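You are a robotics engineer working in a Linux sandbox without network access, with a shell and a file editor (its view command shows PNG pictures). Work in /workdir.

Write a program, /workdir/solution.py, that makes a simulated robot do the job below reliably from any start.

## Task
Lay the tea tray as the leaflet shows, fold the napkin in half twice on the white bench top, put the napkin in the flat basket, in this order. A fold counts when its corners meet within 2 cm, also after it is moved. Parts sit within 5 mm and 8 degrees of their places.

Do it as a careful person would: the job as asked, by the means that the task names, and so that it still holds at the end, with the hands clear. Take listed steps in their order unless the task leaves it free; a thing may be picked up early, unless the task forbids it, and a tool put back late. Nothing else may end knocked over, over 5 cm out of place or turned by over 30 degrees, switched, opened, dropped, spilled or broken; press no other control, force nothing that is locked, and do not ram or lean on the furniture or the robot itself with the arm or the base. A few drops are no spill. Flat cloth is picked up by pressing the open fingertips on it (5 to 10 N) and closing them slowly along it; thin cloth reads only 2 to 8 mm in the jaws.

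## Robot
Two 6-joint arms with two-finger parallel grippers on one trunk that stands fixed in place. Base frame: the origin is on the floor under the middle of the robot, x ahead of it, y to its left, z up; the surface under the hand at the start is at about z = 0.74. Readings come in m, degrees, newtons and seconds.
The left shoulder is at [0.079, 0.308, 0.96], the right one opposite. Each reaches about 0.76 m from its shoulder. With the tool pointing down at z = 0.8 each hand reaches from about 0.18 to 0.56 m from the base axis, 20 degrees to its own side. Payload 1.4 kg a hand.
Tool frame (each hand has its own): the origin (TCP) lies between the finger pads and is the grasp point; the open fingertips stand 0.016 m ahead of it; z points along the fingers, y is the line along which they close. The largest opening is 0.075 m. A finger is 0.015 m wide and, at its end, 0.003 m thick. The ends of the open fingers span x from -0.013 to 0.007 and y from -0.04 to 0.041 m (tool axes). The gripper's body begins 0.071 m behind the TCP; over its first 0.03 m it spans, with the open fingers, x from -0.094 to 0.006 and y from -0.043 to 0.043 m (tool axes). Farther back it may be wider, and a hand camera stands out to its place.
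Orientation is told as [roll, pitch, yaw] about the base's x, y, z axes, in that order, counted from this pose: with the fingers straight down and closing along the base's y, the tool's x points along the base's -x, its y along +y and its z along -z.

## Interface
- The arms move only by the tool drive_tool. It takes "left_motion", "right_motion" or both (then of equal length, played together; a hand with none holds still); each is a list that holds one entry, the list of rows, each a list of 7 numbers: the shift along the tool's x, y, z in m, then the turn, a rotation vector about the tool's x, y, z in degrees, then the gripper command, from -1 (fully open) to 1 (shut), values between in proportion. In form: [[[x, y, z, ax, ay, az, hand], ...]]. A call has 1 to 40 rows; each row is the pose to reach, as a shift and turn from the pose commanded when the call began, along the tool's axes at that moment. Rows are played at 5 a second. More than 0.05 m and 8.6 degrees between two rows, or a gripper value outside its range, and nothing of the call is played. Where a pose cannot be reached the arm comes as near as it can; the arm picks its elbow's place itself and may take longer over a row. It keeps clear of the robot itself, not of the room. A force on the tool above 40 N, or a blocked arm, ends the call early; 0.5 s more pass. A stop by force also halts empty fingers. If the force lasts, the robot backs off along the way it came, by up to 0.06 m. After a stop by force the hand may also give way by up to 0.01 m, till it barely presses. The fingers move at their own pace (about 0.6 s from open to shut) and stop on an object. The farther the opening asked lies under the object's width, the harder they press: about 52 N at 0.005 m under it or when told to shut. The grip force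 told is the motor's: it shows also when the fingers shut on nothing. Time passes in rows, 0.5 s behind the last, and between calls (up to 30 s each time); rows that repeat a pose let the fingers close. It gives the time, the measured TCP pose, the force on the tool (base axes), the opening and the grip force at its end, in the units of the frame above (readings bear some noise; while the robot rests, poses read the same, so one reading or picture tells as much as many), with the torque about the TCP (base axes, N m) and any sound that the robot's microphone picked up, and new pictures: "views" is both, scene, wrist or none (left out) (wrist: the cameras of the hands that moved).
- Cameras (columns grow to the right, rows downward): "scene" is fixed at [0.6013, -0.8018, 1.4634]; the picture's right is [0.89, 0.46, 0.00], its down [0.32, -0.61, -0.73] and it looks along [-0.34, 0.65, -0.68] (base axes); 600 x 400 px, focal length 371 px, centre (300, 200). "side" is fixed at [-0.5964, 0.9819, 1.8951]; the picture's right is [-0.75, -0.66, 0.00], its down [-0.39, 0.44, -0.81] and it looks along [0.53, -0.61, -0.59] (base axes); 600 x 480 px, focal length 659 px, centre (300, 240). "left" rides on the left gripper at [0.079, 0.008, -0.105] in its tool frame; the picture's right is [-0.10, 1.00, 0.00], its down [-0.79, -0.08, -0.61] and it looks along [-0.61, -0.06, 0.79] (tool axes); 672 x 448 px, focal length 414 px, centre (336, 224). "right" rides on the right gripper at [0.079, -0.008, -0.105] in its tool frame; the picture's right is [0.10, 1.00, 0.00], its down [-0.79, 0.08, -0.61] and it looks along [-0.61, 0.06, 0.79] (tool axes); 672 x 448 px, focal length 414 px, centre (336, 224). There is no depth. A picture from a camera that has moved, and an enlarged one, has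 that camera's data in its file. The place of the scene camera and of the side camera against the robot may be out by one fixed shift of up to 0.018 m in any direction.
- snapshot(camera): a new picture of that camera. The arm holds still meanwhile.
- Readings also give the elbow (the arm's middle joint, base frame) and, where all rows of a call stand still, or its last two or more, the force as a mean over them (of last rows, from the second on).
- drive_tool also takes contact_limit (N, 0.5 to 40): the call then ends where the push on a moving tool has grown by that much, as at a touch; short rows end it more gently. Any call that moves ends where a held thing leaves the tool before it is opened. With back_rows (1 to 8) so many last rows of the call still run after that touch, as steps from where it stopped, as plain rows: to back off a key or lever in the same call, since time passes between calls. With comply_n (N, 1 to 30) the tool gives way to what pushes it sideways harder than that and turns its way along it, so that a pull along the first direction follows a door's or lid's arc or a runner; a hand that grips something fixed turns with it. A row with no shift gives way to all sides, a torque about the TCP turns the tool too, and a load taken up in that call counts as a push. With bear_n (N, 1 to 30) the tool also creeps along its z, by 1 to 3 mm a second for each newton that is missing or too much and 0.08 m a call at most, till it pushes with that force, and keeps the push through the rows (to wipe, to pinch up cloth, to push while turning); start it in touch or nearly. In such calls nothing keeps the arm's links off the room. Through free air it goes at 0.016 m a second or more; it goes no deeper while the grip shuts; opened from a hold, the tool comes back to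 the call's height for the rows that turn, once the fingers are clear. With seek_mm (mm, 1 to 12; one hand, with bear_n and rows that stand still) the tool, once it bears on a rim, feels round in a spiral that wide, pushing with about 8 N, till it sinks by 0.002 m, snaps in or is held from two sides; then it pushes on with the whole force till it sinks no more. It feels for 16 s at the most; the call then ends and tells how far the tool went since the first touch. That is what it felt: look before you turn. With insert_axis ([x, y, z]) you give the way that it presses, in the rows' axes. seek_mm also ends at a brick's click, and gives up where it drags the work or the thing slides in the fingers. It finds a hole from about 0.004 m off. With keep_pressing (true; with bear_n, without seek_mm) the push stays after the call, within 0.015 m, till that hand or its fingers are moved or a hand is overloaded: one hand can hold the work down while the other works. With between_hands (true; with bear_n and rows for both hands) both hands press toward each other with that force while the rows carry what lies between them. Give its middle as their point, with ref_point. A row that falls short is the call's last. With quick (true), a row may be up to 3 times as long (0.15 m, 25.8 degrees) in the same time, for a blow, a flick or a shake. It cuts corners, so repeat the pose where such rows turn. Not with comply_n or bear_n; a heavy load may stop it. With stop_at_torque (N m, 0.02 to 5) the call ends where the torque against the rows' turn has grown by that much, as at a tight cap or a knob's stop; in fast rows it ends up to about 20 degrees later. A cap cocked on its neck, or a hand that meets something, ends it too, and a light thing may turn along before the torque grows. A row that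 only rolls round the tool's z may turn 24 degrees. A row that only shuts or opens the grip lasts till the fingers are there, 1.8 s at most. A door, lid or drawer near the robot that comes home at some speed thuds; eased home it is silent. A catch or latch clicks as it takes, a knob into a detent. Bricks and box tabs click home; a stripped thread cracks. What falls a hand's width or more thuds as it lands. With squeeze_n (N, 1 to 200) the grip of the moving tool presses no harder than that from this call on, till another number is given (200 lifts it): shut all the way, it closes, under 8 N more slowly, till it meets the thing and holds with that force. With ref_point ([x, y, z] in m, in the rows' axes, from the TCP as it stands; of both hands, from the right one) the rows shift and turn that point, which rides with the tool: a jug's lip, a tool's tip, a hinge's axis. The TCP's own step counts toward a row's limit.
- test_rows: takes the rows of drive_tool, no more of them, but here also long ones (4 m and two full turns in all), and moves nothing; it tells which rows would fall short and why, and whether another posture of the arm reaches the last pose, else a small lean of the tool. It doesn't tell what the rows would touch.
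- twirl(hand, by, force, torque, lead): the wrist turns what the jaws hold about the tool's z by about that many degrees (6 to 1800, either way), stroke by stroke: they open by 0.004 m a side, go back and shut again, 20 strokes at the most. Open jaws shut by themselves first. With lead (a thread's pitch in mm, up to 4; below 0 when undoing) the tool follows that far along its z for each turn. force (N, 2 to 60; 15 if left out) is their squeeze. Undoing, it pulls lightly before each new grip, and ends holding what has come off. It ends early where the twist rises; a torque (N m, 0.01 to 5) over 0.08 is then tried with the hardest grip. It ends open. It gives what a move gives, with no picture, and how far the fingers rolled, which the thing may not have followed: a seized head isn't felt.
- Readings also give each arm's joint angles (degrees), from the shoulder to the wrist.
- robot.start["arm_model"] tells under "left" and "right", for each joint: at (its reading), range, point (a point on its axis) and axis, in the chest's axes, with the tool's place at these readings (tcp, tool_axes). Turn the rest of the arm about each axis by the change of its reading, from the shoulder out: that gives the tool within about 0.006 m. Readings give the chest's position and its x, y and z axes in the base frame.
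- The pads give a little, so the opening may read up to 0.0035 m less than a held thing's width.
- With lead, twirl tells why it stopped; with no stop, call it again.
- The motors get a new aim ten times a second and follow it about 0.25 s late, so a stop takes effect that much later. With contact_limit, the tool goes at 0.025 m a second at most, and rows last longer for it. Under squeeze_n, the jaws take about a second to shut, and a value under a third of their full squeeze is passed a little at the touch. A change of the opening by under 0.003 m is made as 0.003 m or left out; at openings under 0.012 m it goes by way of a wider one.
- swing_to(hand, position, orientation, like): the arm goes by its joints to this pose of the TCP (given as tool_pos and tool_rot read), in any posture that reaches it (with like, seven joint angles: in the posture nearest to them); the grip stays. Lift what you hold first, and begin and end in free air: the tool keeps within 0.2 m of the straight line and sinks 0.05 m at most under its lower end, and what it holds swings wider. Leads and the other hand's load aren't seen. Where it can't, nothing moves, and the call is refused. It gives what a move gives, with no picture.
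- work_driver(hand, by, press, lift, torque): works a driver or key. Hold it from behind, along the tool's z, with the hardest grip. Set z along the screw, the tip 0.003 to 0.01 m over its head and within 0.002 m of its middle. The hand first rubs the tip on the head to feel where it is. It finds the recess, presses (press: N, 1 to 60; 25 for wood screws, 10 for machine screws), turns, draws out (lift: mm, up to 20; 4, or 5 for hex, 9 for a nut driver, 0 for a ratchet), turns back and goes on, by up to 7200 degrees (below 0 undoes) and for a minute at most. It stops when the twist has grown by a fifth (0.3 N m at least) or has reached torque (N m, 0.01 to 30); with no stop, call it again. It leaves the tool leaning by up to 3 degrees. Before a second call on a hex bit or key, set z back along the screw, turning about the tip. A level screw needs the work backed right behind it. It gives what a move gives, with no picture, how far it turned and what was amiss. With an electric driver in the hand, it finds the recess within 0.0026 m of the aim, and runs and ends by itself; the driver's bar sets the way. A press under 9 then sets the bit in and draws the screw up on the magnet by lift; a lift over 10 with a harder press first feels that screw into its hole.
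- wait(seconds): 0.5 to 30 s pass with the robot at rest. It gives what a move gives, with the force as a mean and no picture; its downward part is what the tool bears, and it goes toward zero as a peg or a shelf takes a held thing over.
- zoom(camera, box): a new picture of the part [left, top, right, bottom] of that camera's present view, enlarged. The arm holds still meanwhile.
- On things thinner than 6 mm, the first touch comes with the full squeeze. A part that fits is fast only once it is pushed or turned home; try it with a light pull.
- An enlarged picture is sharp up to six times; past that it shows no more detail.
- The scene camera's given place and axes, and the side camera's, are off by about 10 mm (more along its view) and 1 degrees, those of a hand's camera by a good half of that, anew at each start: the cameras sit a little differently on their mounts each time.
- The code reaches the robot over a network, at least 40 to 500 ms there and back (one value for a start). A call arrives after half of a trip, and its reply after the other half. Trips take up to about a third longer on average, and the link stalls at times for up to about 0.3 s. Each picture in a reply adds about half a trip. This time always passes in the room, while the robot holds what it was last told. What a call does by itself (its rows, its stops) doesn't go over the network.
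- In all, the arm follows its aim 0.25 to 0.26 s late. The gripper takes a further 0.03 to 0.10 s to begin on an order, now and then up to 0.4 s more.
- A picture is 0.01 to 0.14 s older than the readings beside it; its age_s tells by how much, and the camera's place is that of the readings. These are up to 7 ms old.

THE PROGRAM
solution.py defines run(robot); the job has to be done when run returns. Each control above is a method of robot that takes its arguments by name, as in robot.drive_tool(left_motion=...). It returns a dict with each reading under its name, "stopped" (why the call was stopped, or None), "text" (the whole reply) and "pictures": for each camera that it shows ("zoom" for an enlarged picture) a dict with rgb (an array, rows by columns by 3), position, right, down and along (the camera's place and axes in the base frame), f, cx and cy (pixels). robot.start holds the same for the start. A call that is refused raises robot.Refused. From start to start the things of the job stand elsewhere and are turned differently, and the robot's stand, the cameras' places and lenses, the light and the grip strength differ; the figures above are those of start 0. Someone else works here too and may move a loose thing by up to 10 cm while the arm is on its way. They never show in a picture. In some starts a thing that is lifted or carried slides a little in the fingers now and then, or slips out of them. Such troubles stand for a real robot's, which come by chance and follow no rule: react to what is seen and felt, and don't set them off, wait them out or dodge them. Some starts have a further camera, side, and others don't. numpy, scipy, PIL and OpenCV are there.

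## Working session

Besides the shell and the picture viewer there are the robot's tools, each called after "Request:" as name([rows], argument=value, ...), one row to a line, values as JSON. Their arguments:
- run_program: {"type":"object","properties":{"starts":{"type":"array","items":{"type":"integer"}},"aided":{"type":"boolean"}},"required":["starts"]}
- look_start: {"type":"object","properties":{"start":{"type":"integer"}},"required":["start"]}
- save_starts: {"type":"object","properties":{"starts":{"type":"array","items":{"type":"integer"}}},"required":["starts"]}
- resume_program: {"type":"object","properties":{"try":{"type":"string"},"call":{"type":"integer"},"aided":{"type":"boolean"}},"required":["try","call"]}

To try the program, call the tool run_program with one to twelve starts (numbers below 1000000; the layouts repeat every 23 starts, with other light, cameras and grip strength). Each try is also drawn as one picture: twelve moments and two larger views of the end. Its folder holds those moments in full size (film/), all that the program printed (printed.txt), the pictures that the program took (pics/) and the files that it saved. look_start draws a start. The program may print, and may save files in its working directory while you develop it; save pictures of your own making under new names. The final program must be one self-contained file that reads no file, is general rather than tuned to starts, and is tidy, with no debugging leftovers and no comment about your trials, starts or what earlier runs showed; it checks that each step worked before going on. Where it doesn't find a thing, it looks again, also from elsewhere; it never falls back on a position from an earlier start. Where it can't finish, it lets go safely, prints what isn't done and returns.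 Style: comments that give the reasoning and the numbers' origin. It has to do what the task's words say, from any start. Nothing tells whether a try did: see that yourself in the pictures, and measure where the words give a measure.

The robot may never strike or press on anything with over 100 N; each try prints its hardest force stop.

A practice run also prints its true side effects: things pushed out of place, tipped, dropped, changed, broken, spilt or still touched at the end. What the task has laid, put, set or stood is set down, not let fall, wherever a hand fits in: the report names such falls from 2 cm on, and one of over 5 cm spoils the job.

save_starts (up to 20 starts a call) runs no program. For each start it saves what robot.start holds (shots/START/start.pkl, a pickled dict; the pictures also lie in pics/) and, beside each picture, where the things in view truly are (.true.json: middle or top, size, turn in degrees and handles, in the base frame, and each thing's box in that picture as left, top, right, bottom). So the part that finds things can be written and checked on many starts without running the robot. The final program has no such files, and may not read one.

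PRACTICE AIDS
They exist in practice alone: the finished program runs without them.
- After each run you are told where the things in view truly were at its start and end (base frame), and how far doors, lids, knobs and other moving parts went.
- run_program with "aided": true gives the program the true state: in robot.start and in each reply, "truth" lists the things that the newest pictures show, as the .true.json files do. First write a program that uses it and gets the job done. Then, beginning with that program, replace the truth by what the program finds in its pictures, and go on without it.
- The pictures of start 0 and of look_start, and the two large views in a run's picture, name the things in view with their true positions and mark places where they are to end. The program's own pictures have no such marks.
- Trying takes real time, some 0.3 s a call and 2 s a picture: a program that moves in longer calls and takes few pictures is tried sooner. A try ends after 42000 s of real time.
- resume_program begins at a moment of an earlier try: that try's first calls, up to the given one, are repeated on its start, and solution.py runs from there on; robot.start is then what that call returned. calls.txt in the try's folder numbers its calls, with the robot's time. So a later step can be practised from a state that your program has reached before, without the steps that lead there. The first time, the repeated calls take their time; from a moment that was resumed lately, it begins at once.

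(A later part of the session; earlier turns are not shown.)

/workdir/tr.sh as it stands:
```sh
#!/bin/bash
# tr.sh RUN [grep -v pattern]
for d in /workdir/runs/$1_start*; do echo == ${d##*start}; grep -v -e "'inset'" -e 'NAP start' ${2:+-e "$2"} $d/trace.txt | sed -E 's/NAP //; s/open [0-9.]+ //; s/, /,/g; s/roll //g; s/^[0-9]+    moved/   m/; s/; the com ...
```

Request:
run_program(starts=[100,103,111,2,101,104,108,6,106,109,8,20], aided=true)

```text
start 100: the program ran to its end; ended at 53 s after 22 calls; force stops 0; side effects: none; picture: runs/037_start100/film.png
truly, at the start (base frame, m): tea tray middle [0.321, 0.421, 0.748], turned -77.0 degrees; clay teapot middle [0.54, 0.249, 0.773], turned 10.0 degrees; tea tin middle [0.62, 0.45, 0.774], turned -54.0 degrees; small cup middle [0.296, 0.226, 0.768], turned -7.0 degrees; small cup middle [0.508, -0.215, 0.768], turned -23.0 degrees; small cup middle [0.513, -0.429, 0.768], turned -31.0 degrees; tea strainer middle [0.602, -0.327, 0.758], turned 117.0 degrees; teapot lid middle [0.499, -0.301, 0.753], turned -85.0 degrees; napkin middle [0.384, -0.001, 0.74], its own corners [[0.229, 0.158, 0.742], [0.226, -0.145, 0.741], [0.53, -0.153, 0.741], [0.532, 0.149, 0.741]], 100% lying open; white bench top top [0.528, 0.0, 0.74], turned -90.0 degrees; napkin basket top [0.299, -0.322, 0.744], turned -93.0 degrees; flat basket middle [0.299, -0.322, 0.754], turned -93.0 degrees
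truly, at the end (base frame, m): tea tray middle [0.321, 0.421, 0.748], turned -77.0 degrees; clay teapot middle [0.54, 0.249, 0.773], turned 10.0 degrees; tea tin middle [0.62, 0.45, 0.774], turned -54.0 degrees; small cup middle [0.296, 0.226, 0.768], turned -7.0 degrees; small cup middle [0.508, -0.215, 0.768], turned -23.0 degrees; small cup middle [0.513, -0.429, 0.768], turned -31.0 degrees; tea strainer middle [0.602, -0.327, 0.758], turned 117.0 degrees; teapot lid middle [0.499, -0.301, 0.753], turned -85.0 degrees; napkin middle [0.426, 0.052, 0.752], its own corners [[0.431, 0.159, 0.757], [0.325, 0.09, 0.741], [0.535, -0.063, 0.741], [0.443, 0.136, 0.76]], 35% lying open; white bench top top [0.528, 0.0, 0.74], turned -90.0 degrees; flat basket middle [0.299, -0.322, 0.754], turned -93.0 degrees; leaflet middle [0.759, 0.009, 0.873], turned -90.0 degrees
CRASH

start 103: the program ran to its end; ended at 138 s after 63 calls; force stops 0; side effects: none; picture: runs/037_start103/film.png
truly, at the start (base frame, m): tea tray middle [0.373, 0.486, 0.748], turned 86.0 degrees; clay teapot middle [0.55, 0.246, 0.773], turned -9.0 degrees; tea tin middle [0.592, 0.383, 0.774], turned -148.0 degrees; small cup middle [0.625, 0.484, 0.768], turned -12.0 degrees; small cup middle [0.697, -0.273, 0.768], turned 96.0 degrees; small cup middle [0.554, -0.358, 0.768], turned 58.0 degrees; tea strainer middle [0.546, -0.449, 0.758], turned 82.0 degrees; teapot lid middle [0.456, -0.282, 0.753], turned -28.0 degrees; napkin middle [0.384, -0.001, 0.74], its own corners [[0.229, 0.158, 0.742], [0.226, -0.145, 0.741], [0.53, -0.153, 0.741], [0.532, 0.149, 0.741]], 100% lying open; white bench top top [0.528, 0.0, 0.74], turned -90.0 degrees; napkin basket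 top [0.283, -0.289, 0.744], turned -91.0 degrees; flat basket middle [0.283, -0.289, 0.754], turned -91.0 degrees
truly, at the end (base frame, m): tea tray middle [0.373, 0.486, 0.748], turned 86.0 degrees; clay teapot middle [0.55, 0.246, 0.773], turned -9.0 degrees; tea tin middle [0.592, 0.383, 0.774], turned -148.0 degrees; small cup middle [0.625, 0.484, 0.768], turned -12.0 degrees; small cup middle [0.697, -0.273, 0.768], turned 96.0 degrees; small cup middle [0.554, -0.358, 0.768], turned 58.0 degrees; tea strainer middle [0.546, -0.449, 0.758], turned 82.0 degrees; teapot lid middle [0.456, -0.282, 0.753], turned -28.0 degrees; napkin middle [0.41, -0.038, 0.745], its own corners [[0.455, 0.059, 0.754], [0.443, 0.05, 0.741], [0.446, 0.044, 0.741], [0.452, 0.05, 0.76]], 28% lying open; white bench top top [0.528, 0.0, 0.74], turned -90.0 degrees; napkin basket top [0.283, -0.289, 0.744], turned -91.0 degrees; flat basket middle [0.283, -0.289, 0.754], turned -91.0 degrees

start 111: the program ran to its end; ended at 184 s after 89 calls; force stops 0; side effects: none; picture: runs/037_start111/film.png
truly, at the start (base frame, m): tea tray middle [0.363, 0.283, 0.748], turned -90.0 degrees; clay teapot middle [0.565, 0.188, 0.773], turned 3.0 degrees; tea tin middle [0.764, 0.268, 0.774], turned -118.0 degrees; small cup middle [0.487, 0.484, 0.768], turned 100.0 degrees; small cup middle [0.535, -0.304, 0.768], turned -117.0 degrees; small cup middle [0.53, -0.396, 0.768], turned -152.0 degrees; tea strainer middle [0.714, -0.318, 0.758], turned -98.0 degrees; teapot lid middle [0.741, -0.41, 0.753], turned -84.0 degrees; napkin middle [0.45, -0.064, 0.74], its own corners [[0.304, 0.103, 0.742], [0.284, -0.198, 0.741], [0.587, -0.225, 0.741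], [0.607, 0.077, 0.741]], 100% lying open; white bench top top [0.578, -0.05, 0.74], turned -90.0 degrees; napkin basket top [0.342, -0.336, 0.744], turned -84.0 degrees; flat basket middle [0.342, -0.336, 0.754], turned -84.0 degrees
truly, at the end (base frame, m): tea tray middle [0.363, 0.283, 0.748], turned -90.0 degrees; clay teapot middle [0.565, 0.188, 0.773], turned 3.0 degrees; tea tin middle [0.764, 0.268, 0.774], turned -118.0 degrees; small cup middle [0.487, 0.484, 0.768], turned 100.0 degrees; small cup middle [0.535, -0.304, 0.768], turned -117.0 degrees; small cup middle [0.53, -0.396, 0.768], turned -152.0 degrees; tea strainer middle [0.714, -0.318, 0.758], turned -98.0 degrees; teapot lid middle [0.741, -0.41, 0.753], turned -84.0 degrees; napkin middle [0.345, -0.335, 0.751], its own corners [[0.242, -0.272, 0.752], [0.373, -0.237, 0.779], [0.381, -0.239, 0.771], [0.255, -0.287, 0.748]], 32% lying open; white bench top top [0.578, -0.05, 0.74], turned -90.0 degrees; napkin basket top [0.342, -0.336, 0.744], turned -84.0 degrees; flat basket middle [0.342, -0.336, 0.754], turned -84.0 degrees

start 2: the program ran to its end; ended at 93 s after 49 calls; force stops 0; side effects: none; picture: runs/037_start2/film.png
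truly, at the start (base frame, m): tea tray middle [0.367, 0.387, 0.748], turned -87.0 degrees; clay teapot middle [0.578, 0.322, 0.773], turned 0.0 degrees; tea tin middle [0.76, 0.353, 0.774], turned -31.0 degrees; small cup middle [0.649, 0.528, 0.768], turned -75.0 degrees; small cup middle [0.676, -0.341, 0.768], turned -127.0 degrees; small cup middle [0.637, -0.237, 0.768], turned 156.0 degrees; tea strainer middle [0.546, -0.172, 0.758], turned -99.0 degrees; teapot lid middle [0.554, -0.351, 0.753], turned -85.0 degrees; napkin middle [0.452, 0.05, 0.74], its own corners [[0.287, 0.199, 0.742], [0.303, -0.103, 0.741], [0.607, -0.093, 0.741], [0.591, 0.209, 0.741]], 100% lying open; white bench top top [0.578, 0.05, 0.74], turned -90.0 degrees; napkin basket top [0.354, -0.275, 0.744], turned -99.0 degrees; flat basket middle [0.354, -0.275, 0.754], turned -99.0 degrees
truly, at the end (base frame, m): tea tray middle [0.367, 0.387, 0.748], turned -87.0 degrees; clay teapot middle [0.578, 0.322, 0.773], turned 0.0 degrees; tea tin middle [0.76, 0.353, 0.774], turned -31.0 degrees; small cup middle [0.649, 0.528, 0.768], turned -75.0 degrees; small cup middle [0.676, -0.341, 0.768], turned -127.0 degrees; small cup middle [0.637, -0.237, 0.768], turned 156.0 degrees; tea strainer middle [0.546, -0.172, 0.758], turned -99.0 degrees; teapot lid middle [0.554, -0.351, 0.753], turned -85.0 degrees; napkin middle [0.504, -0.013, 0.752], its own corners [[0.397, -0.016, 0.741], [0.589, -0.086, 0.741], [0.59, -0.082, 0.741], [0.595, 0.107, 0.741]], 44% lying open; white bench top top [0.578, 0.05, 0.74], turned -90.0 degrees; napkin basket top [0.354, -0.275, 0.744], turned -99.0 degrees; flat basket middle [0.354, -0.275, 0.754], turned -99.0 degrees; leaflet middle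 [0.773, 0.032, 0.873], turned -89.0 degrees

start 101: the program ran to its end; ended at 176 s after 84 calls; force stops 0; side effects: none; picture: runs/037_start101/film.png
truly, at the start (base frame, m): tea tray middle [0.347, 0.134, 0.748], turned -180.0 degrees; clay teapot middle [0.567, 0.177, 0.773], turned 82.0 degrees; tea tin middle [0.476, 0.33, 0.774], turned -168.0 degrees; small cup middle [0.585, 0.003, 0.768], turned -136.0 degrees; small cup middle [0.543, -0.553, 0.768], turned 179.0 degrees; small cup middle [0.573, -0.633, 0.768], turned -79.0 degrees; tea strainer middle [0.587, -0.145, 0.758], turned 49.0 degrees; teapot lid middle [0.605, -0.311, 0.753], turned -73.0 degrees; napkin middle [0.384, -0.151, 0.74], its own corners [[0.229, 0.008, 0.742], [0.226, -0.295, 0.741], [0.53, -0.303, 0.741], [0.532, -0.001, 0.741]], 100% lying open; white bench top top [0.528, -0.15, 0.74], turned -90.0 degrees; napkin basket top [0.306, -0.435, 0.744], turned -92.0 degrees; flat basket middle [0.306, -0.435, 0.754], turned -92.0 degrees
truly, at the end (base frame, m): tea tray middle [0.347, 0.134, 0.748], turned -180.0 degrees; clay teapot middle [0.567, 0.177, 0.773], turned 82.0 degrees; tea tin middle [0.476, 0.33, 0.774], turned -168.0 degrees; small cup middle [0.585, 0.003, 0.768], turned -136.0 degrees; small cup middle [0.543, -0.553, 0.768], turned 179.0 degrees; small cup middle [0.573, -0.633, 0.768], turned -79.0 degrees; tea strainer middle [0.587, -0.145, 0.759], turned 49.0 degrees; teapot lid middle [0.605, -0.311, 0.753], turned -73.0 degrees; napkin middle [0.314, -0.412, 0.752], its own corners [[0.227, -0.35, 0.745], [0.34, -0.307, 0.795], [0.344, -0.304, 0.786], [0.243, -0.36, 0.75]], 32% lying open; white bench top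 top [0.528, -0.15, 0.74], turned -90.0 degrees; napkin basket top [0.306, -0.435, 0.744], turned -92.0 degrees; flat basket middle [0.306, -0.435, 0.754], turned -92.0 degrees

start 104: the program ran to its end; ended at 174 s after 86 calls; force stops 0; side effects: none; picture: runs/037_start104/film.png
truly, at the start (base frame, m): tea tray middle [0.365, 0.238, 0.748], turned -81.0 degrees; clay teapot middle [0.57, 0.172, 0.773], turned 180.0 degrees; tea tin middle [0.597, 0.432, 0.774], turned -125.0 degrees; small cup middle [0.55, 0.331, 0.768], turned -114.0 degrees; small cup middle [0.576, -0.349, 0.768], turned -113.0 degrees; small cup middle [0.656, -0.444, 0.768], turned 93.0 degrees; tea strainer middle [0.517, -0.475, 0.758], turned -150.0 degrees; teapot lid middle [0.565, -0.259, 0.753], turned 2.0 degrees; napkin middle [0.369, -0.112, 0.74], its own corners [[0.206, 0.038, 0.742], [0.219, -0.264, 0.741], [0.523, -0.256, 0.741], [0.509, 0.046, 0.741]], 100% lying open; white bench top top [0.528, -0.1, 0.74], turned -90.0 degrees; napkin basket top [0.294, -0.393, 0.744], turned -85.0 degrees; flat basket middle [0.294, -0.393, 0.754], turned -85.0 degrees
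truly, at the end (base frame, m): tea tray middle [0.365, 0.238, 0.748], turned -81.0 degrees; clay teapot middle [0.57, 0.172, 0.773], turned 180.0 degrees; tea tin middle [0.597, 0.432, 0.774], turned -125.0 degrees; small cup middle [0.55, 0.331, 0.768], turned -114.0 degrees; small cup middle [0.576, -0.349, 0.768], turned -113.0 degrees; small cup middle [0.656, -0.444, 0.768], turned 93.0 degrees; tea strainer middle [0.517, -0.475, 0.758], turned -150.0 degrees; teapot lid middle [0.565, -0.259, 0.753], turned 2.0 degrees; napkin middle [0.294, -0.384, 0.751], its own corners [[0.23, -0.306, 0.754], [0.276, -0.302, 0.781], [0.277, -0.301, 0.779], [0.238, -0.316, 0.753]], 29% lying open; white bench top top [0.528, -0.1, 0.74], turned -90.0 degrees; napkin basket top [0.294, -0.393, 0.744], turned -85.0 degrees; flat basket middle [0.294, -0.393, 0.754], turned -85.0 degrees

start 108: the program ran to its end; ended at 181 s after 91 calls; force stops 0; side effects: none; picture: runs/037_start108/film.png
truly, at the start (base frame, m): tea tray middle [0.301, 0.243, 0.748], turned -93.0 degrees; clay teapot middle [0.504, 0.232, 0.773], turned -14.0 degrees; tea tin middle [0.486, 0.484, 0.774], turned 78.0 degrees; small cup middle [0.471, 0.403, 0.768], turned 0.0 degrees; small cup middle [0.513, -0.262, 0.768], turned -95.0 degrees; small cup middle [0.579, -0.177, 0.768], turned 157.0 degrees; tea strainer middle [0.474, -0.385, 0.758], turned -111.0 degrees; teapot lid middle [0.582, -0.354, 0.753], turned 156.0 degrees; napkin middle [0.384, -0.051, 0.74], its own corners [[0.229, 0.108, 0.742], [0.226, -0.195, 0.741], [0.53, -0.203, 0.741], [0.532, 0.099, 0.741]], 100% lying open; white bench top top [0.528, -0.05, 0.74], turned -90.0 degrees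; napkin basket top [0.287, -0.361, 0.744], turned -91.0 degrees; flat basket middle [0.287, -0.361, 0.754], turned -91.0 degrees
truly, at the end (base frame, m): tea tray middle [0.301, 0.243, 0.748], turned -93.0 degrees; clay teapot middle [0.504, 0.232, 0.773], turned -14.0 degrees; tea tin middle [0.486, 0.484, 0.774], turned 78.0 degrees; small cup middle [0.471, 0.403, 0.768], turned 0.0 degrees; small cup middle [0.513, -0.262, 0.768], turned -95.0 degrees; small cup middle [0.579, -0.177, 0.768], turned 157.0 degrees; tea strainer middle [0.474, -0.385, 0.758], turned -111.0 degrees; teapot lid middle [0.582, -0.354, 0.753], turned 156.0 degrees; napkin middle [0.284, -0.36, 0.748], its own corners [[0.214, -0.281, 0.745], [0.273, -0.267, 0.775], [0.278, -0.268, 0.769], [0.223, -0.292, 0.749]], 31% lying open; white bench top top [0.528, -0.05, 0.74], turned -90.0 degrees; napkin basket top [0.287, -0.361, 0.744], turned -91.0 degrees; flat basket middle [0.287, -0.361, 0.754], turned -91.0 degrees

start 6: the program ran to its end; ended at 186 s after 100 calls; force stops 0; side effects: none; picture: runs/037_start6/film.png
truly, at the start (base frame, m): tea tray middle [0.322, 0.469, 0.748], turned 88.0 degrees; clay teapot middle [0.544, 0.408, 0.773], turned -46.0 degrees; tea tin middle [0.484, 0.541, 0.774], turned 74.0 degrees; small cup middle [0.596, 0.263, 0.768], turned 142.0 degrees; small cup middle [0.618, -0.144, 0.768], turned 171.0 degrees; small cup middle [0.461, -0.381, 0.768], turned -163.0 degrees; tea strainer middle [0.554, -0.413, 0.758], turned 175.0 degrees; teapot lid middle [0.592, 0.013, 0.753], turned 14.0 degrees; napkin middle [0.362, 0.1, 0.74], its own corners [[0.218, 0.269, 0.742], [0.195, -0.032, 0.741], [0.497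, -0.062, 0.741], [0.52, 0.239, 0.741]], 100% lying open; white bench top top [0.528, 0.1, 0.74], turned -90.0 degrees; napkin basket top [0.355, -0.203, 0.744], turned -102.0 degrees; flat basket middle [0.355, -0.203, 0.754], turned -102.0 degrees; leaflet middle [0.757, 0.158, 0.873], turned -87.0 degrees
truly, at the end (base frame, m): tea tray middle [0.322, 0.469, 0.748], turned 88.0 degrees; clay teapot middle [0.544, 0.408, 0.773], turned -46.0 degrees; tea tin middle [0.484, 0.541, 0.774], turned 74.0 degrees; small cup middle [0.596, 0.263, 0.768], turned 142.0 degrees; small cup middle [0.618, -0.144, 0.768], turned 171.0 degrees; small cup middle [0.461, -0.381, 0.768], turned -163.0 degrees; tea strainer middle [0.554, -0.413, 0.758], turned 175.0 degrees; teapot lid middle [0.592, 0.013, 0.753], turned 14.0 degrees; napkin middle [0.427, 0.07, 0.747], its own corners [[0.462, 0.172, 0.741], [0.471, 0.174, 0.741], [0.45, 0.139, 0.741], [0.432, 0.132, 0.747]], 28% lying open; white bench top top [0.528, 0.1, 0.74], turned -90.0 degrees; napkin basket top [0.355, -0.203, 0.744], turned -102.0 degrees

start 106: the program ran to its end; ended at 175 s after 91 calls; force stops 0; side effects: none; picture: runs/037_start106/film.png
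truly, at the start (base frame, m): tea tray middle [0.327, 0.254, 0.748], turned -98.0 degrees; clay teapot middle [0.534, 0.193, 0.773], turned -96.0 degrees; tea tin middle [0.606, 0.333, 0.774], turned -168.0 degrees; small cup middle [0.394, 0.486, 0.768], turned 21.0 degrees; small cup middle [0.506, -0.361, 0.768], turned -55.0 degrees; small cup middle [0.464, -0.528, 0.768], turned -45.0 degrees; tea strainer middle [0.67, -0.364, 0.758], turned -23.0 degrees; teapot lid middle [0.582, -0.125, 0.753], turned 14.0 degrees; napkin middle [0.363, -0.049, 0.74], its own corners [[0.215, 0.117, 0.742], [0.198, -0.185, 0.741], [0.501, -0.208, 0.741], [0.518, 0.094, 0.741]], 100% lying open; white bench top top [0.528, -0.05, 0.74], turned -90.0 degrees; napkin basket top [0.325, -0.329, 0.744], turned -83.0 degrees; flat basket middle [0.325, -0.329, 0.754], turned -83.0 degrees
truly, at the end (base frame, m): tea tray middle [0.327, 0.254, 0.748], turned -98.0 degrees; clay teapot middle [0.537, 0.192, 0.773], turned -99.0 degrees; tea tin middle [0.606, 0.333, 0.774], turned -168.0 degrees; small cup middle [0.394, 0.486, 0.768], turned 21.0 degrees; small cup middle [0.506, -0.361, 0.768], turned -55.0 degrees; small cup middle [0.464, -0.528, 0.768], turned -45.0 degrees; tea strainer middle [0.67, -0.364, 0.758], turned -23.0 degrees; teapot lid middle [0.582, -0.125, 0.753], turned 14.0 degrees; napkin middle [0.326, -0.297, 0.756], its own corners [[0.223, -0.273, 0.756], [0.355, -0.184, 0.75], [0.376, -0.17, 0.741], [0.233, -0.281, 0.752]], 36% lying open; white bench top top [0.528, -0.05, 0.74], turned -90.0 degrees; napkin basket top [0.325, -0.329, 0.744], turned -83.0 degrees; flat basket middle [0.325, -0.329, 0.754], turned -83.0 degrees

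start 109: the program ran to its end; ended at 151 s after 79 calls; force stops 0; side effects: none; picture: runs/037_start109/film.png
truly, at the start (base frame, m): tea tray middle [0.338, 0.159, 0.748], turned -89.0 degrees; clay teapot middle [0.54, 0.09, 0.773], turned -6.0 degrees; tea tin middle [0.569, 0.233, 0.774], turned 167.0 degrees; small cup middle [0.62, 0.362, 0.768], turned -169.0 degrees; small cup middle [0.561, -0.378, 0.768], turned 162.0 degrees; small cup middle [0.576, -0.536, 0.768], turned -111.0 degrees; tea strainer middle [0.627, -0.142, 0.758], turned 85.0 degrees; teapot lid middle [0.714, -0.371, 0.753], turned 5.0 degrees; napkin middle [0.385, -0.148, 0.74], its own corners [[0.231, 0.011, 0.742], [0.226, -0.291, 0.741], [0.53, -0.301, 0.741], [0.534, 0.001, 0.741]], 100% lying open; white bench top top [0.578, -0.15, 0.74], turned -90.0 degrees; napkin basket top [0.359, -0.46, 0.744], turned -91.0 degrees; flat basket middle [0.359, -0.46, 0.754], turned -91.0 degrees
truly, at the end (base frame, m): tea tray middle [0.338, 0.159, 0.748], turned -89.0 degrees; clay teapot middle [0.54, 0.09, 0.773], turned -6.0 degrees; tea tin middle [0.569, 0.233, 0.774], turned 167.0 degrees; small cup middle [0.62, 0.362, 0.768], turned -169.0 degrees; small cup middle [0.561, -0.378, 0.768], turned 162.0 degrees; small cup middle [0.576, -0.536, 0.768], turned -111.0 degrees; tea strainer middle [0.627, -0.142, 0.759], turned 85.0 degrees; teapot lid middle [0.714, -0.371, 0.753], turned 5.0 degrees; napkin middle [0.358, -0.458, 0.748], its own corners [[0.275, -0.378, 0.745], [0.311, -0.376, 0.746], [0.314, -0.376, 0.745], [0.289, -0.387, 0.75]], 28% lying open; white bench top top [0.578, -0.15, 0.74], turned -90.0 degrees; napkin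 basket top [0.359, -0.46, 0.744], turned -91.0 degrees; flat basket middle [0.359, -0.46, 0.754], turned -91.0 degrees

start 8: the program ran to its end; ended at 186 s after 82 calls; force stops 0; side effects: none; picture: runs/037_start8/film.png
truly, at the start (base frame, m): tea tray middle [0.321, 0.421, 0.748], turned -77.0 degrees; clay teapot middle [0.54, 0.249, 0.773], turned 10.0 degrees; tea tin middle [0.62, 0.45, 0.774], turned -54.0 degrees; small cup middle [0.296, 0.226, 0.768], turned -7.0 degrees; small cup middle [0.508, -0.215, 0.768], turned -23.0 degrees; small cup middle [0.513, -0.429, 0.768], turned -31.0 degrees; tea strainer middle [0.602, -0.327, 0.758], turned 117.0 degrees; teapot lid middle [0.499, -0.301, 0.753], turned -85.0 degrees; napkin middle [0.384, -0.001, 0.74], its own corners [[0.229, 0.158, 0.742], [0.226, -0.145, 0.741], [0.53, -0.153, 0.741], [0.532, 0.149, 0.741]], 100% lying open; white bench top top [0.528, 0.0, 0.74], turned -90.0 degrees; napkin basket top [0.299, -0.322, 0.744], turned -93.0 degrees; flat basket middle [0.299, -0.322, 0.754], turned -93.0 degrees
truly, at the end (base frame, m): tea tray middle [0.321, 0.421, 0.748], turned -77.0 degrees; clay teapot middle [0.54, 0.249, 0.773], turned 10.0 degrees; tea tin middle [0.62, 0.45, 0.774], turned -54.0 degrees; small cup middle [0.296, 0.226, 0.768], turned -7.0 degrees; small cup middle [0.508, -0.215, 0.768], turned -23.0 degrees; small cup middle [0.513, -0.429, 0.768], turned -31.0 degrees; tea strainer middle [0.602, -0.327, 0.758], turned 117.0 degrees; teapot lid middle [0.499, -0.301, 0.753], turned -85.0 degrees; napkin middle [0.307, -0.304, 0.751], its own corners [[0.246, -0.23, 0.752], [0.314, -0.22, 0.805], [0.315, -0.218, 0.8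], [0.256, -0.241, 0.753]], 30% lying open; white bench top top [0.528, 0.0, 0.74], turned -90.0 degrees; napkin basket top [0.299, -0.322, 0.744], turned -93.0 degrees; flat basket middle [0.299, -0.322, 0.754], turned -93.0 degrees

start 20: the program ran to its end; ended at 112 s after 55 calls; force stops 0; side effects: tea napkin is still touched; picture: runs/037_start20/film.png
truly, at the start (base frame, m): tea tray middle [0.319, 0.146, 0.748], turned -95.0 degrees; clay teapot middle [0.534, 0.163, 0.773], turned 176.0 degrees; tea tin middle [0.436, 0.324, 0.774], turned -13.0 degrees; small cup middle [0.615, 0.332, 0.768], turned -129.0 degrees; small cup middle [0.578, -0.316, 0.768], turned 22.0 degrees; small cup middle [0.478, -0.533, 0.768], turned 161.0 degrees; tea strainer middle [0.479, -0.415, 0.758], turned -75.0 degrees; teapot lid middle [0.579, -0.586, 0.753], turned -72.0 degrees; napkin middle [0.457, -0.143, 0.74], its own corners [[0.295, 0.008, 0.742], [0.306, -0.293, 0.741], [0.608, -0.289, 0.741], [0.599, 0.012, 0.741]], 100% lying open; white bench top top [0.528, -0.15, 0.74], turned -90.0 degrees; napkin basket top [0.32, -0.442, 0.744], turned -91.0 degrees; flat basket middle [0.32, -0.442, 0.754], turned -91.0 degrees
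truly, at the end (base frame, m): tea tray middle [0.319, 0.146, 0.748], turned -95.0 degrees; clay teapot middle [0.534, 0.163, 0.773], turned 176.0 degrees; tea tin middle [0.436, 0.324, 0.774], turned -13.0 degrees; small cup middle [0.615, 0.332, 0.768], turned -129.0 degrees; small cup middle [0.578, -0.316, 0.768], turned 22.0 degrees; small cup middle [0.478, -0.533, 0.768], turned 161.0 degrees; tea strainer middle [0.479, -0.415, 0.758], turned -75.0 degrees; teapot lid middle [0.579, -0.586, 0.753], turned -72.0 degrees; napkin middle [0.413, -0.159, 0.75], its own corners [[0.443, -0.058, 0.768], [0.443, -0.069, 0.742], [0.442, -0.07, 0.741], [0.432, -0.066, 0.773]], 28% lying open; white bench top top [0.528, -0.15, 0.74], turned -90.0 degrees; napkin basket top [0.32, -0.442, 0.744], turned -91.0 degrees; flat basket middle [0.32, -0.442, 0.754], turned -91.0 degrees; leaflet middle [0.739, -0.093, 0.873], turned -89.0 degrees
```

```bash
cd /workdir && ./tr.sh 037 'press\|shut l\| up \|touch [lr]\|FIRST' | cut -c1-170
```

```text
== 100
21 F1 [290,257,1] [148,39,1] [74,141,17] [96,155,20] 16.0 16.0
21 moved plan
21 SECOND 0 [0.294,0.24,0.74] A [20,12,-90] [55,0,0] [45,0,-85] B [45,0,-130] [25,0,-100] [45,0,-90] sp 21
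22 Traceback (most recent call last):
  File "solution.py",line 2222,in run
    try: body(robot,room,n)
         ~~~~^^^^^^^^^^^^^^
  File "solution.py",line 2350,in run
    fold2(robot,room,f,*st); carry(robot,room,f)
    ~~~~~^^^^^^^^^^^^^^^^^^
  File "solution.py",line 2288,in fold2
    a,lv=tube_grip(room,*[g.shifted(deeper*f.v-(.002+.0035*(lean<20))*UP*k)._replace(lean=rad(lean)) for k,g in enumerate((st[0][0
         ~~~~~~~~~^^^^^^^^^^^^^^^^^^^^^^^^^^^^^^^^^^^^^^^^^^^^^^^^^^^^^^^^^^^^^^^^^^^^^^^^^^^^^^^^^^^^^^^^^^^^^^^^^^^^^^^^^^^^^^^^
  File "solution.py",line 2231,in tube_grip
    B=room.body; lv=touch(room,out.shifted(-.001*UP),gap); out,op=out.shifted(lv*UP),op.shifted(lv*UP)
                    ~~~~~^^^^^^^^^^^^^^^^^^^^^^^^^^^^^^^^
  File "solution.py",line 2207,in touch
    up=g.shifted(.04*UP); hover(room,up,gap); near=g.shifted(.008*UP); move(room,[[up],[near]],.012); room.body.settle([g.arm],.00
                          ~~~~~^^^^^^^^^^^^^
  File "solution.py",line 2204,in hover
    if not room.go(g.arm,g.posture(),gap): raise Trouble('no way to hover')
           ~~~~~~~^^^^^^^^^^^^^^^^^^^^^^^
  File "solution.py",line 1179,in go
    track = self.route(arm,goal,max(gap,arm.jaws),near)
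  File "solution.py",line 1149,in route
    ends = [(arm.pose(q)[0],clearance(q,gap) - 0.002) for q in (arm.goal,goal)]
                             ~~~~~~~~~^^^^^^^^
  File "solution.py",line 1126,in clearance
    centres,radii = arm_balls(arm,q,gap)
                     ~~~~~~~~~^^^^^^^^^^^^^
  File "solution.py",line 1078,in arm_balls
    place,axes,joints = arm.true_chain(q)
                          ~~~~~~~~~~~~~~^^^
  File "solution.py",line 166,in true_chain
    place,axes,points,_ = self.chain(q + self.offset + self.give(q + self.offset))
                                        ~~^~~~~~~~~~~~~
TypeError: unsupported operand type(s) for +: 'NoneType' and 'float'

== 101
21 F1 [304,154,1] [301,142,1] [0,147,1] [2,149,1] 16.3 16.1
21 SECOND 0 [0.305,-0.074,0.74] A [20,12,-90] [55,0,40] [45,0,-85] B [35,0,-130] [35,0,-100] [55,0,-90] sp 15
34 fin [301,155,1] [300,143,1] [0,143,11] [4,136,17] 74.5 2.1
42 grip [301,155,1] [300,143,1] [9,154,20] [14,147,28] 2.1 2.1
43 hang [27,139,37] [16,127,40] [8,152,313] [11,140,318] 2.1 2.1
43 rel [-34.,2.,-9.] [-21.,-1.,-12.]
44 square 12 [34,145,39] [5,124,42] [8,151,313] [10,140,318] 2.1 2.1
46 touch [93,136,1] [81,135,1] [93,152,249] [96,141,254] 2.1 2.1
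47 apex [84,149,1] [74,145,3] [198,153,149] [199,141,155] 2.1 2.1
49 aim [19.,-1.]
50 mid [84,149,1] [74,145,3] [137,150,95] [137,139,100] 2.1 2.1
52 down [-2,2,-15] [8,-2,-13] [-4,6,12] [-2,-6,17] max 33 2.1 2.1
55 aimB [-2.,-3.,-14.]
56 low [-3,2,-9] [7,-2,-7] [-3,5,6] [-1,-5,10] max 20 2.1 20.2
60 PACKET [-9,3,-10] [1,0,-7] [5,3,6] [3,-6,10] max 25 75.0 20.2
62 CARRY [0.,0.] [73.,239.,0.]
72 gripped [-10,4,-9] [1,0,-6] [6,3,5] [3,-7,11] max 26 75.0 1.8
76 turned [-62,20,-2] [-54,26,0] [65,-17,-2] [51,-29,3] max 132 75.0 1.8
78 rim [-59,29,-4] [-52,30,-2] [62,-26,-4] [49,-33,9] max 132 75.0 1.8
80 in [-55,28,17] [-51,25,26] [61,-21,-24] [45,-31,-19] max 132 75.0 1.8
83 BASKET [-55,28,17] [-51,25,26] [61,-21,-24] [45,-31,-19] max 132 75.0 75.0
83 at [-19.,105.,29.]
== 103
21 F1 [304,149,2] [301,147,1] [0,149,1] [3,147,2] 15.6 16.0
21 SECOND 0 [0.293,0.052,0.74] A [20,12,-90] [55,0,0] [45,0,-85] B [45,0,-130] [25,0,-100] [55,0,-90] sp 15
33 fin [300,150,2] [297,148,1] [-4,137,10] [3,129,17] 74.9 2.0
41 grip [300,150,2] [297,148,1] [6,149,20] [13,140,27] 2.3 2.0
42 hang [42,98,27] [32,107,31] [11,155,318] [15,141,319] 2.3 2.0
42 rel [-36.,-0.,-13.] [-21.,-2.,-12.]
43 square 23 [42,122,34] [40,125,40] [9,154,325] [13,141,326] 2.3 2.0
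45 touch [79,121,1] [73,126,1] [100,153,267] [105,140,268] 2.3 2.0
46 apex [73,126,1] [66,126,2] [204,154,168] [207,140,169] 2.3 2.0
48 aim [10.,-22.]
49 mid [82,128,1] [75,128,2] [117,130,106] [122,116,109] 2.3 2.0
51 down [-13,1,-17] [-7,2,-16] [12,5,16] [8,-8,18] max 42 2.3 2.0
54 aimB [23.,3.,-16.]
55 low [-4,-3,-10] [3,-2,-10] [3,10,9] [-1,-5,11] max 23 2.3 19.9
59 PACKET [-4,-6,-8] [3,-5,-8] [4,9,5] [-2,2,11] max 21 74.9 19.9
61 CARRY [0.,0.] [79.,200.,0.]
62 GAVE UP the right arm was stopped on its way ['run2222','run2350','carry2327','tube_grip2231','touch2207','hover2204','go1181',
== 104
21 F1 [306,153,2] [300,143,1] [-2,143,1] [3,153,1] 16.2 16.4
21 SECOND 0 [0.303,0.023,0.74] A [20,-10,-90] [55,0,40] [45,0,-85] B [35,0,-130] [35,0,-100] [55,0,-90] sp 10
33 fin [302,150,2] [296,142,1] [3,156,31] [9,156,29] 74.9 1.8
41 grip [303,150,2] [298,141,1] [11,157,33] [16,159,31] 2.0 1.8
42 hang [87,134,39] [79,130,48] [14,150,312] [17,147,309] 2.2 1.8
42 rel [-29.,-2.,-6.] [-26.,-3.,-2.]
43 square 12 [89,135,43] [80,131,53] [12,149,317] [17,147,313] 2.2 1.8
45 touch [121,115,1] [113,123,1] [102,150,257] [106,148,254] 2.2 1.8
46 apex [102,169,1] [92,167,3] [203,149,156] [207,146,153] 2.2 1.8
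48 aim [37.,20.]
49 mid [100,169,1] [91,167,2] [156,169,96] [161,167,93] 2.2 1.8
51 down [0,1,-14] [8,-1,-13] [-2,1,14] [-6,-2,13] max 29 2.0 1.8
54 aimB [-10.,-4.,-14.]
55 low [-4,2,-7] [4,-1,-6] [2,0,8] [-2,-2,7] max 16 2.0 20.3
59 PACKET [-9,2,0] [0,0,0] [10,-2,0] [-2,0,2] max 19 74.9 20.3
61 CARRY [0.,0.] [121.,261.,0.]
74 gripped [-9,4,-1] [0,1,-1] [11,-4,-1] [-3,-1,2] max 21 74.9 1.6
78 turned [-20,4,-1] [-13,5,0] [19,-1,-1] [14,-9,1] max 39 74.9 1.8
80 rim [-22,14,-2] [-20,11,-1] [25,-7,-2] [17,-17,6] max 51 74.9 1.8
82 in [-22,3,12] [-21,2,14] [26,3,-11] [18,-8,-14] max 53 74.9 1.6
85 BASKET [-22,3,12] [-21,2,14] [25,3,-13] [18,-8,-14] max 53 74.9 74.5
85 at [-30.,90.,27.]
== 106
21 F1 [305,150,2] [302,146,1] [-1,150,1] [3,146,2] 15.8 15.8
21 SECOND 0 [0.323,0.085,0.74] A [20,-10,-90] [55,0,75] [45,0,-85] B [35,0,-130] [35,0,-100] [55,0,-90] sp 15
36 fin [301,150,2] [298,145,1] [4,155,31] [11,149,35] 74.9 2.0
46 grip [301,150,2] [298,145,1] [14,163,35] [20,157,39] 2.0 2.0
47 hang [60,142,34] [36,133,38] [9,153,310] [13,143,311] 2.0 2.0
47 rel [-35.,2.,-6.] [-25.,-1.,-4.]
48 square 10 [60,140,35] [32,130,38] [9,153,311] [13,143,313] 2.0 2.0
50 touch [91,122,1] [84,124,1] [98,150,256] [103,140,256] 2.0 2.0
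51 apex [76,125,1] [70,124,1] [203,151,153] [207,142,155] 2.0 2.0
53 aim [13.,-24.]
54 mid [81,126,1] [73,125,1] [125,126,96] [129,117,97] 2.0 2.0
56 down [-7,3,-14] [0,2,-14] [6,2,13] [1,-7,14] max 30 2.0 2.0
59 aimB [3.,0.,-14.]
60 low [-6,1,-8] [1,1,-8] [5,4,7] [0,-6,8] max 18 2.0 19.8
64 PACKET [-10,2,-1] [-2,1,-1] [11,2,-1] [1,-5,3] max 20 74.9 19.8
66 CARRY [10.,0.] [54.,262.,0.]
79 gripped [-10,1,-1] [-3,0,-1] [11,3,-1] [2,-4,2] max 21 74.9 1.7
83 turned [-74,32,0] [-71,32,0] [79,-27,0] [67,-37,2] max 163 74.9 1.7
85 rim [-82,52,-12] [-79,43,-11] [86,-44,8] [74,-51,15] max 194 74.9 1.7
87 in [-86,45,-9] [-64,35,1] [80,-35,6] [71,-45,2] max 185 74.9 1.7
90 BASKET [-87,45,-9] [-64,34,0] [80,-35,6] [71,-44,2] max 185 74.9 74.9
90 at [-13.,104.,10.]
== 108
21 F1 [304,151,2] [302,145,1] [0,149,1] [2,147,2] 16.3 16.2
21 SECOND 0 [0.312,0.056,0.74] A [20,-10,-90] [55,0,40] [45,0,-85] B [35,0,-130] [35,0,-100] [55,0,-90] sp 11
36 fin [300,150,2] [299,143,1] [9,163,35] [14,157,38] 75.0 2.1
46 grip [302,149,2] [301,142,1] [9,159,32] [17,155,35] 2.1 2.1
47 hang [86,129,45] [32,146,49] [11,155,317] [14,145,317] 2.1 2.1
47 rel [-34.,-2.,-11.] [-24.,-3.,-9.]
48 square 10 [79,133,43] [29,146,47] [11,155,316] [14,145,316] 2.1 2.1
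50 touch [91,139,1] [87,140,1] [99,155,254] [102,145,254] 2.1 2.1
51 apex [78,137,1] [75,136,1] [201,158,155] [204,148,156] 2.1 2.1
53 aim [16.,-12.]
54 mid [78,138,1] [75,136,1] [128,143,94] [131,133,95] 2.1 2.1
56 down [-4,2,-14] [-1,0,-14] [4,4,14] [1,-5,14] max 29 2.1 2.1
59 aimB [4.,-3.,-14.]
60 low [-3,0,-9] [0,-2,-9] [3,6,8] [0,-4,8] max 19 2.1 20.0
64 PACKET [-6,0,-1] [-3,-1,-1] [2,6,1] [7,-5,-1] max 13 75.0 20.0
66 CARRY [0.,0.] [60.,270.,0.]
79 gripped [-6,0,-1] [-3,-1,-1] [3,7,1] [7,-6,0] max 14 75.0 2.2
83 turned [-25,12,-1] [-21,12,-1] [28,-6,-1] [19,-18,2] max 55 75.0 1.8
85 rim [-27,17,-14] [-22,18,-14] [28,-14,5] [21,-22,22] max 71 75.0 1.8
87 in [-31,10,9] [-26,11,15] [33,-4,-15] [24,-16,-11] max 69 75.0 1.8
90 BASKET [-31,9,9] [-26,10,15] [33,-4,-15] [24,-15,-11] max 69 75.0 75.0
90 at [-33.,78.,20.]
== 109
20 F1 [304,149,2] [301,147,1] [-1,148,1] [3,148,1] 16.3 15.6
20 SECOND 0 [0.295,-0.052,0.74] A [20,12,-90] [55,0,75] [45,0,-85] B [35,0,-130] [35,0,-100] [55,0,-90] sp 14
30 fin [300,150,2] [297,147,1] [-5,137,9] [3,126,16] 74.9 1.9
37 grip [300,150,2] [297,147,1] [-1,140,14] [11,137,27] 1.9 1.9
38 hang [37,111,25] [19,117,33] [9,152,306] [14,138,314] 1.9 1.9
38 rel [-34.,4.,-0.] [-18.,-1.,-6.]
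39 square 19 [22,129,33] [-6,123,40] [9,152,312] [13,137,319] 1.9 1.9
41 touch [78,121,1] [79,130,1] [100,154,254] [103,138,261] 1.9 1.9
42 apex [76,124,1] [74,128,2] [207,154,146] [205,137,152] 1.9 1.9
44 aim [15.,-22.]
45 mid [76,124,1] [74,129,2] [134,131,94] [132,115,101] 1.9 1.9
47 down [0,-1,-15] [2,4,-14] [-3,7,10] [1,-10,17] max 33 1.9 1.9
50 aimB [-6.,-0.,-15.]
51 low [-3,-3,-8] [0,0,-7] [-1,9,3] [4,-6,10] max 19 1.9 20.2
55 PACKET [-15,1,-2] [-12,5,-1] [20,1,-2] [7,-7,4] max 34 74.9 20.2
57 CARRY [0.,0.] [-15.,280.,0.]
67 gripped [-15,-1,-2] [-13,4,-1] [21,3,-2] [7,-5,5] max 35 74.9 1.9
71 turned [-15,1,-2] [-13,4,-1] [22,2,-2] [6,-7,3] max 37 74.9 1.9
73 rim [-15,3,-4] [-13,3,-3] [21,-2,-4] [8,-4,10] max 36 74.9 1.9
75 in [-17,3,-2] [-14,3,-1] [22,2,-2] [8,-8,3] max 39 74.9 1.9
78 BASKET [-17,4,-2] [-14,3,-1] [22,1,-2] [8,-8,3] max 39 74.9 74.9
78 at [-60.,80.,7.]
== 111
21 F1 [306,149,2] [300,147,1] [-1,148,1] [4,148,2] 16.3 16.1
21 SECOND 0 [0.3,0.001,0.74] A [20,12,-90] [55,0,0] [45,0,-85] B [35,0,-130] [25,0,-100] [55,0,-90] sp 13
36 fin [302,151,2] [298,148,1] [-3,137,10] [6,127,16] 74.9 1.9
47 grip [302,151,2] [298,148,1] [6,147,18] [14,137,27] 1.9 1.9
48 hang [49,87,27] [44,98,33] [17,155,311] [20,140,314] 1.9 1.9
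48 rel [-38.,-2.,-6.] [-22.,-3.,-7.]
49 square 27 [61,123,44] [57,125,51] [12,154,324] [16,138,327] 1.9 1.9
51 touch [120,126,1] [113,132,1] [100,154,262] [103,138,266] 1.9 1.9
52 apex [98,135,1] [82,131,2] [203,155,159] [205,139,164] 1.9 1.9
54 aim [30.,-15.]
55 mid [101,135,1] [85,132,2] [140,138,104] [142,122,109] 1.9 1.9
57 down [-13,4,-17] [2,1,-16] [7,6,15] [5,-11,19] max 43 1.9 1.9
60 aimB [12.,-3.,-16.]
61 low [-9,0,-10] [7,-2,-8] [2,9,8] [0,-7,12] max 24 1.9 20.4
65 PACKET [-14,-2,0] [1,-3,0] [3,11,0] [10,-5,0] max 24 74.4 20.4
67 CARRY [0.,0.] [76.,196.,0.]
77 gripped [-18,3,0] [-1,1,0] [10,7,0] [9,-11,1] max 29 74.4 1.9
81 turned [-75,10,-1] [-62,20,0] [72,-8,-1] [65,-22,0] max 148 74.4 1.9
83 rim [-73,20,-13] [-63,25,-13] [75,-14,9] [61,-30,17] max 153 74.4 1.9
85 in [-70,13,9] [-61,16,17] [72,-6,-10] [59,-23,-14] max 143 74.4 1.9
88 BASKET [-70,13,9] [-62,16,17] [72,-6,-10] [60,-22,-14] max 144 74.4 74.4
88 at [-17.,77.,22.]
== 2
21 F1 [231,150,1] [233,146,1] [64,32,1] [80,264,1] 15.6 15.9
21 SECOND 0 [0.334,0.017,0.74] A [20,12,-90] [55,0,0] [45,0,-85] B [45,0,-130] [35,0,-100] [55,0,-90] sp 18
32 empty
47 empty
49 GAVE UP empty ['run2222','run2350','fold22291']
== 20
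21 F1 [303,151,2] [302,145,1] [1,148,1] [3,148,2] 15.6 15.9
21 SECOND 0 [0.309,-0.069,0.74] A [20,12,-90] [55,0,75] [45,0,-85] B [35,0,-130] [45,0,-100] [55,0,-90] sp 14
34 fin [300,151,2] [300,145,1] [-1,141,11] [4,133,17] 75.0 2.1
43 grip [300,151,2] [300,145,1] [7,151,19] [13,143,27] 2.1 2.1
44 hang [27,110,29] [21,111,35] [10,152,308] [13,140,313] 2.1 2.1
44 rel [-33.,1.,-6.] [-20.,-1.,-9.]
45 square 20 [5,117,36] [4,112,42] [8,151,315] [11,139,319] 2.1 2.1
47 touch [79,106,1] [80,107,1] [96,150,253] [98,139,259] 2.1 2.1
48 apex [70,112,1] [70,113,2] [200,153,154] [201,140,159] 2.1 2.1
50 aim [10.,-36.]
51 mid [71,112,1] [71,113,2] [121,115,97] [122,103,102] 2.1 2.1
53 down [-5,-1,-15] [-4,1,-14] [5,7,13] [4,-7,17] max 33 2.1 2.1
55 GAVE UP the right arm does not reach that far ['run2222','run2350','fold22311','move1961','move_pinches2108']
== 6
20 F1 [306,151,2] [299,145,1] [-2,155,1] [5,141,2] 16.2 16.1
20 SECOND 0 [0.306,0.169,0.74] A [20,12,-90] [55,0,40] [45,0,-85] B [45,0,-130] [15,0,-100] [55,0,-90] sp 10
28 empty
46 fin [304,152,2] [297,146,1] [-2,146,15] [25,115,26] 75.0 1.6
55 grip [304,152,2] [297,146,1] [0,149,18] [28,119,29] 1.9 1.6
56 hang [50,106,17] [22,112,44] [2,157,323] [15,120,316] 1.9 1.6
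56 rel [-47.,1.,-23.] [-9.,-2.,-10.]
57 square 21 [47,124,24] [15,117,51] [2,155,330] [15,119,322] 1.9 1.6
59 touch [101,112,1] [90,140,1] [95,157,274] [107,121,263] 1.9 1.6
60 apex [100,124,1] [85,159,1] [197,159,167] [210,123,158] 1.9 1.6
62 aim [33.,-7.]
63 mid [100,124,1] [84,158,1] [131,149,108] [148,115,102] 1.9 1.6
65 down [-9,-13,-15] [14,19,-15] [8,13,18] [-13,-20,13] max 55 1.9 1.6
68 aimB [-2.,-2.,-15.]
69 low [-10,-17,-10] [14,19,-10] [9,16,14] [-13,-17,8] max 48 1.9 20.3
73 PACKET [-12,-16,0] [13,18,0] [15,10,0] [-16,-12,2] max 42 75.0 20.3
75 CARRY [10.,0.] [-47.,226.,0.]
88 gripped [-12,-9,-1] [11,24,-1] [13,15,-1] [-11,-30,5] max 58 75.0 0.0
92 turned [1,-16,-1] [-13,23,-1] [-5,19,-1] [17,-26,5] max 57 75.0 0.0
94 rim [1,-16,-1] [-13,23,-1] [-5,19,-1] [17,-26,5] max 57 75.0 0.0
96 in [1,-16,-1] [-13,23,-1] [-5,19,-1] [17,-26,5] max 57 75.0 0.0
99 BASKET [1,-16,-1] [-13,23,-1] [-5,19,-1] [17,-26,5] max 57 75.0 75.0
99 at [23.,368.,2.]
== 8
21 F1 [305,148,2] [300,148,1] [-1,147,1] [4,149,1] 15.7 15.4
21 SECOND 0 [0.307,0.086,0.74] A [20,12,-90] [55,0,75] [45,0,-85] B [45,0,-130] [25,0,-100] [55,0,-90] sp 14
33 fin [300,150,2] [296,149,1] [-6,134,9] [3,123,17] 75.0 2.0
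42 grip [300,150,2] [296,149,1] [2,142,19] [10,131,27] 2.2 2.0
43 hang [37,114,28] [38,121,34] [6,150,318] [10,136,319] 2.2 2.0
43 rel [-34.,1.,-14.] [-18.,-1.,-13.]
44 square 17 [43,126,35] [45,132,42] [5,150,323] [9,134,324] 2.2 2.0
46 touch [77,124,1] [76,131,1] [95,151,263] [99,135,265] 2.2 2.0
47 apex [76,138,1] [73,143,2] [197,152,154] [201,137,156] 2.2 2.0
49 aim [14.,-7.]
50 mid [74,137,1] [72,143,2] [121,141,103] [125,126,105] 2.2 1.7
52 down [-5,0,-16] [-2,6,-15] [6,4,14] [2,-11,16] max 35 2.2 1.7
55 aimB [8.,3.,-15.]
56 low [-2,-3,-9] [0,2,-7] [3,9,8] [-2,-8,10] max 21 2.2 20.4
60 PACKET [-3,-6,-1] [-1,-1,0] [6,8,0] [-2,-2,2] max 16 75.0 20.4
62 CARRY [0.,0.] [46.,278.,0.]
70 gripped [-3,-7,-1] [0,-1,0] [6,8,0] [-2,-1,2] max 17 75.0 1.7
74 turned [-32,19,-1] [-33,24,0] [36,-15,-1] [29,-29,1] max 81 75.0 1.7
76 rim [-31,25,-2] [-31,28,-1] [36,-21,-2] [27,-32,6] max 83 75.0 1.7
78 in [-32,13,21] [-31,11,27] [37,-7,-24] [27,-18,-24] max 87 75.0 1.7
81 BASKET [-32,10,22] [-31,8,27] [37,-4,-26] [26,-15,-25] max 86 75.0 75.0
81 at [-26.,97.,38.]
```

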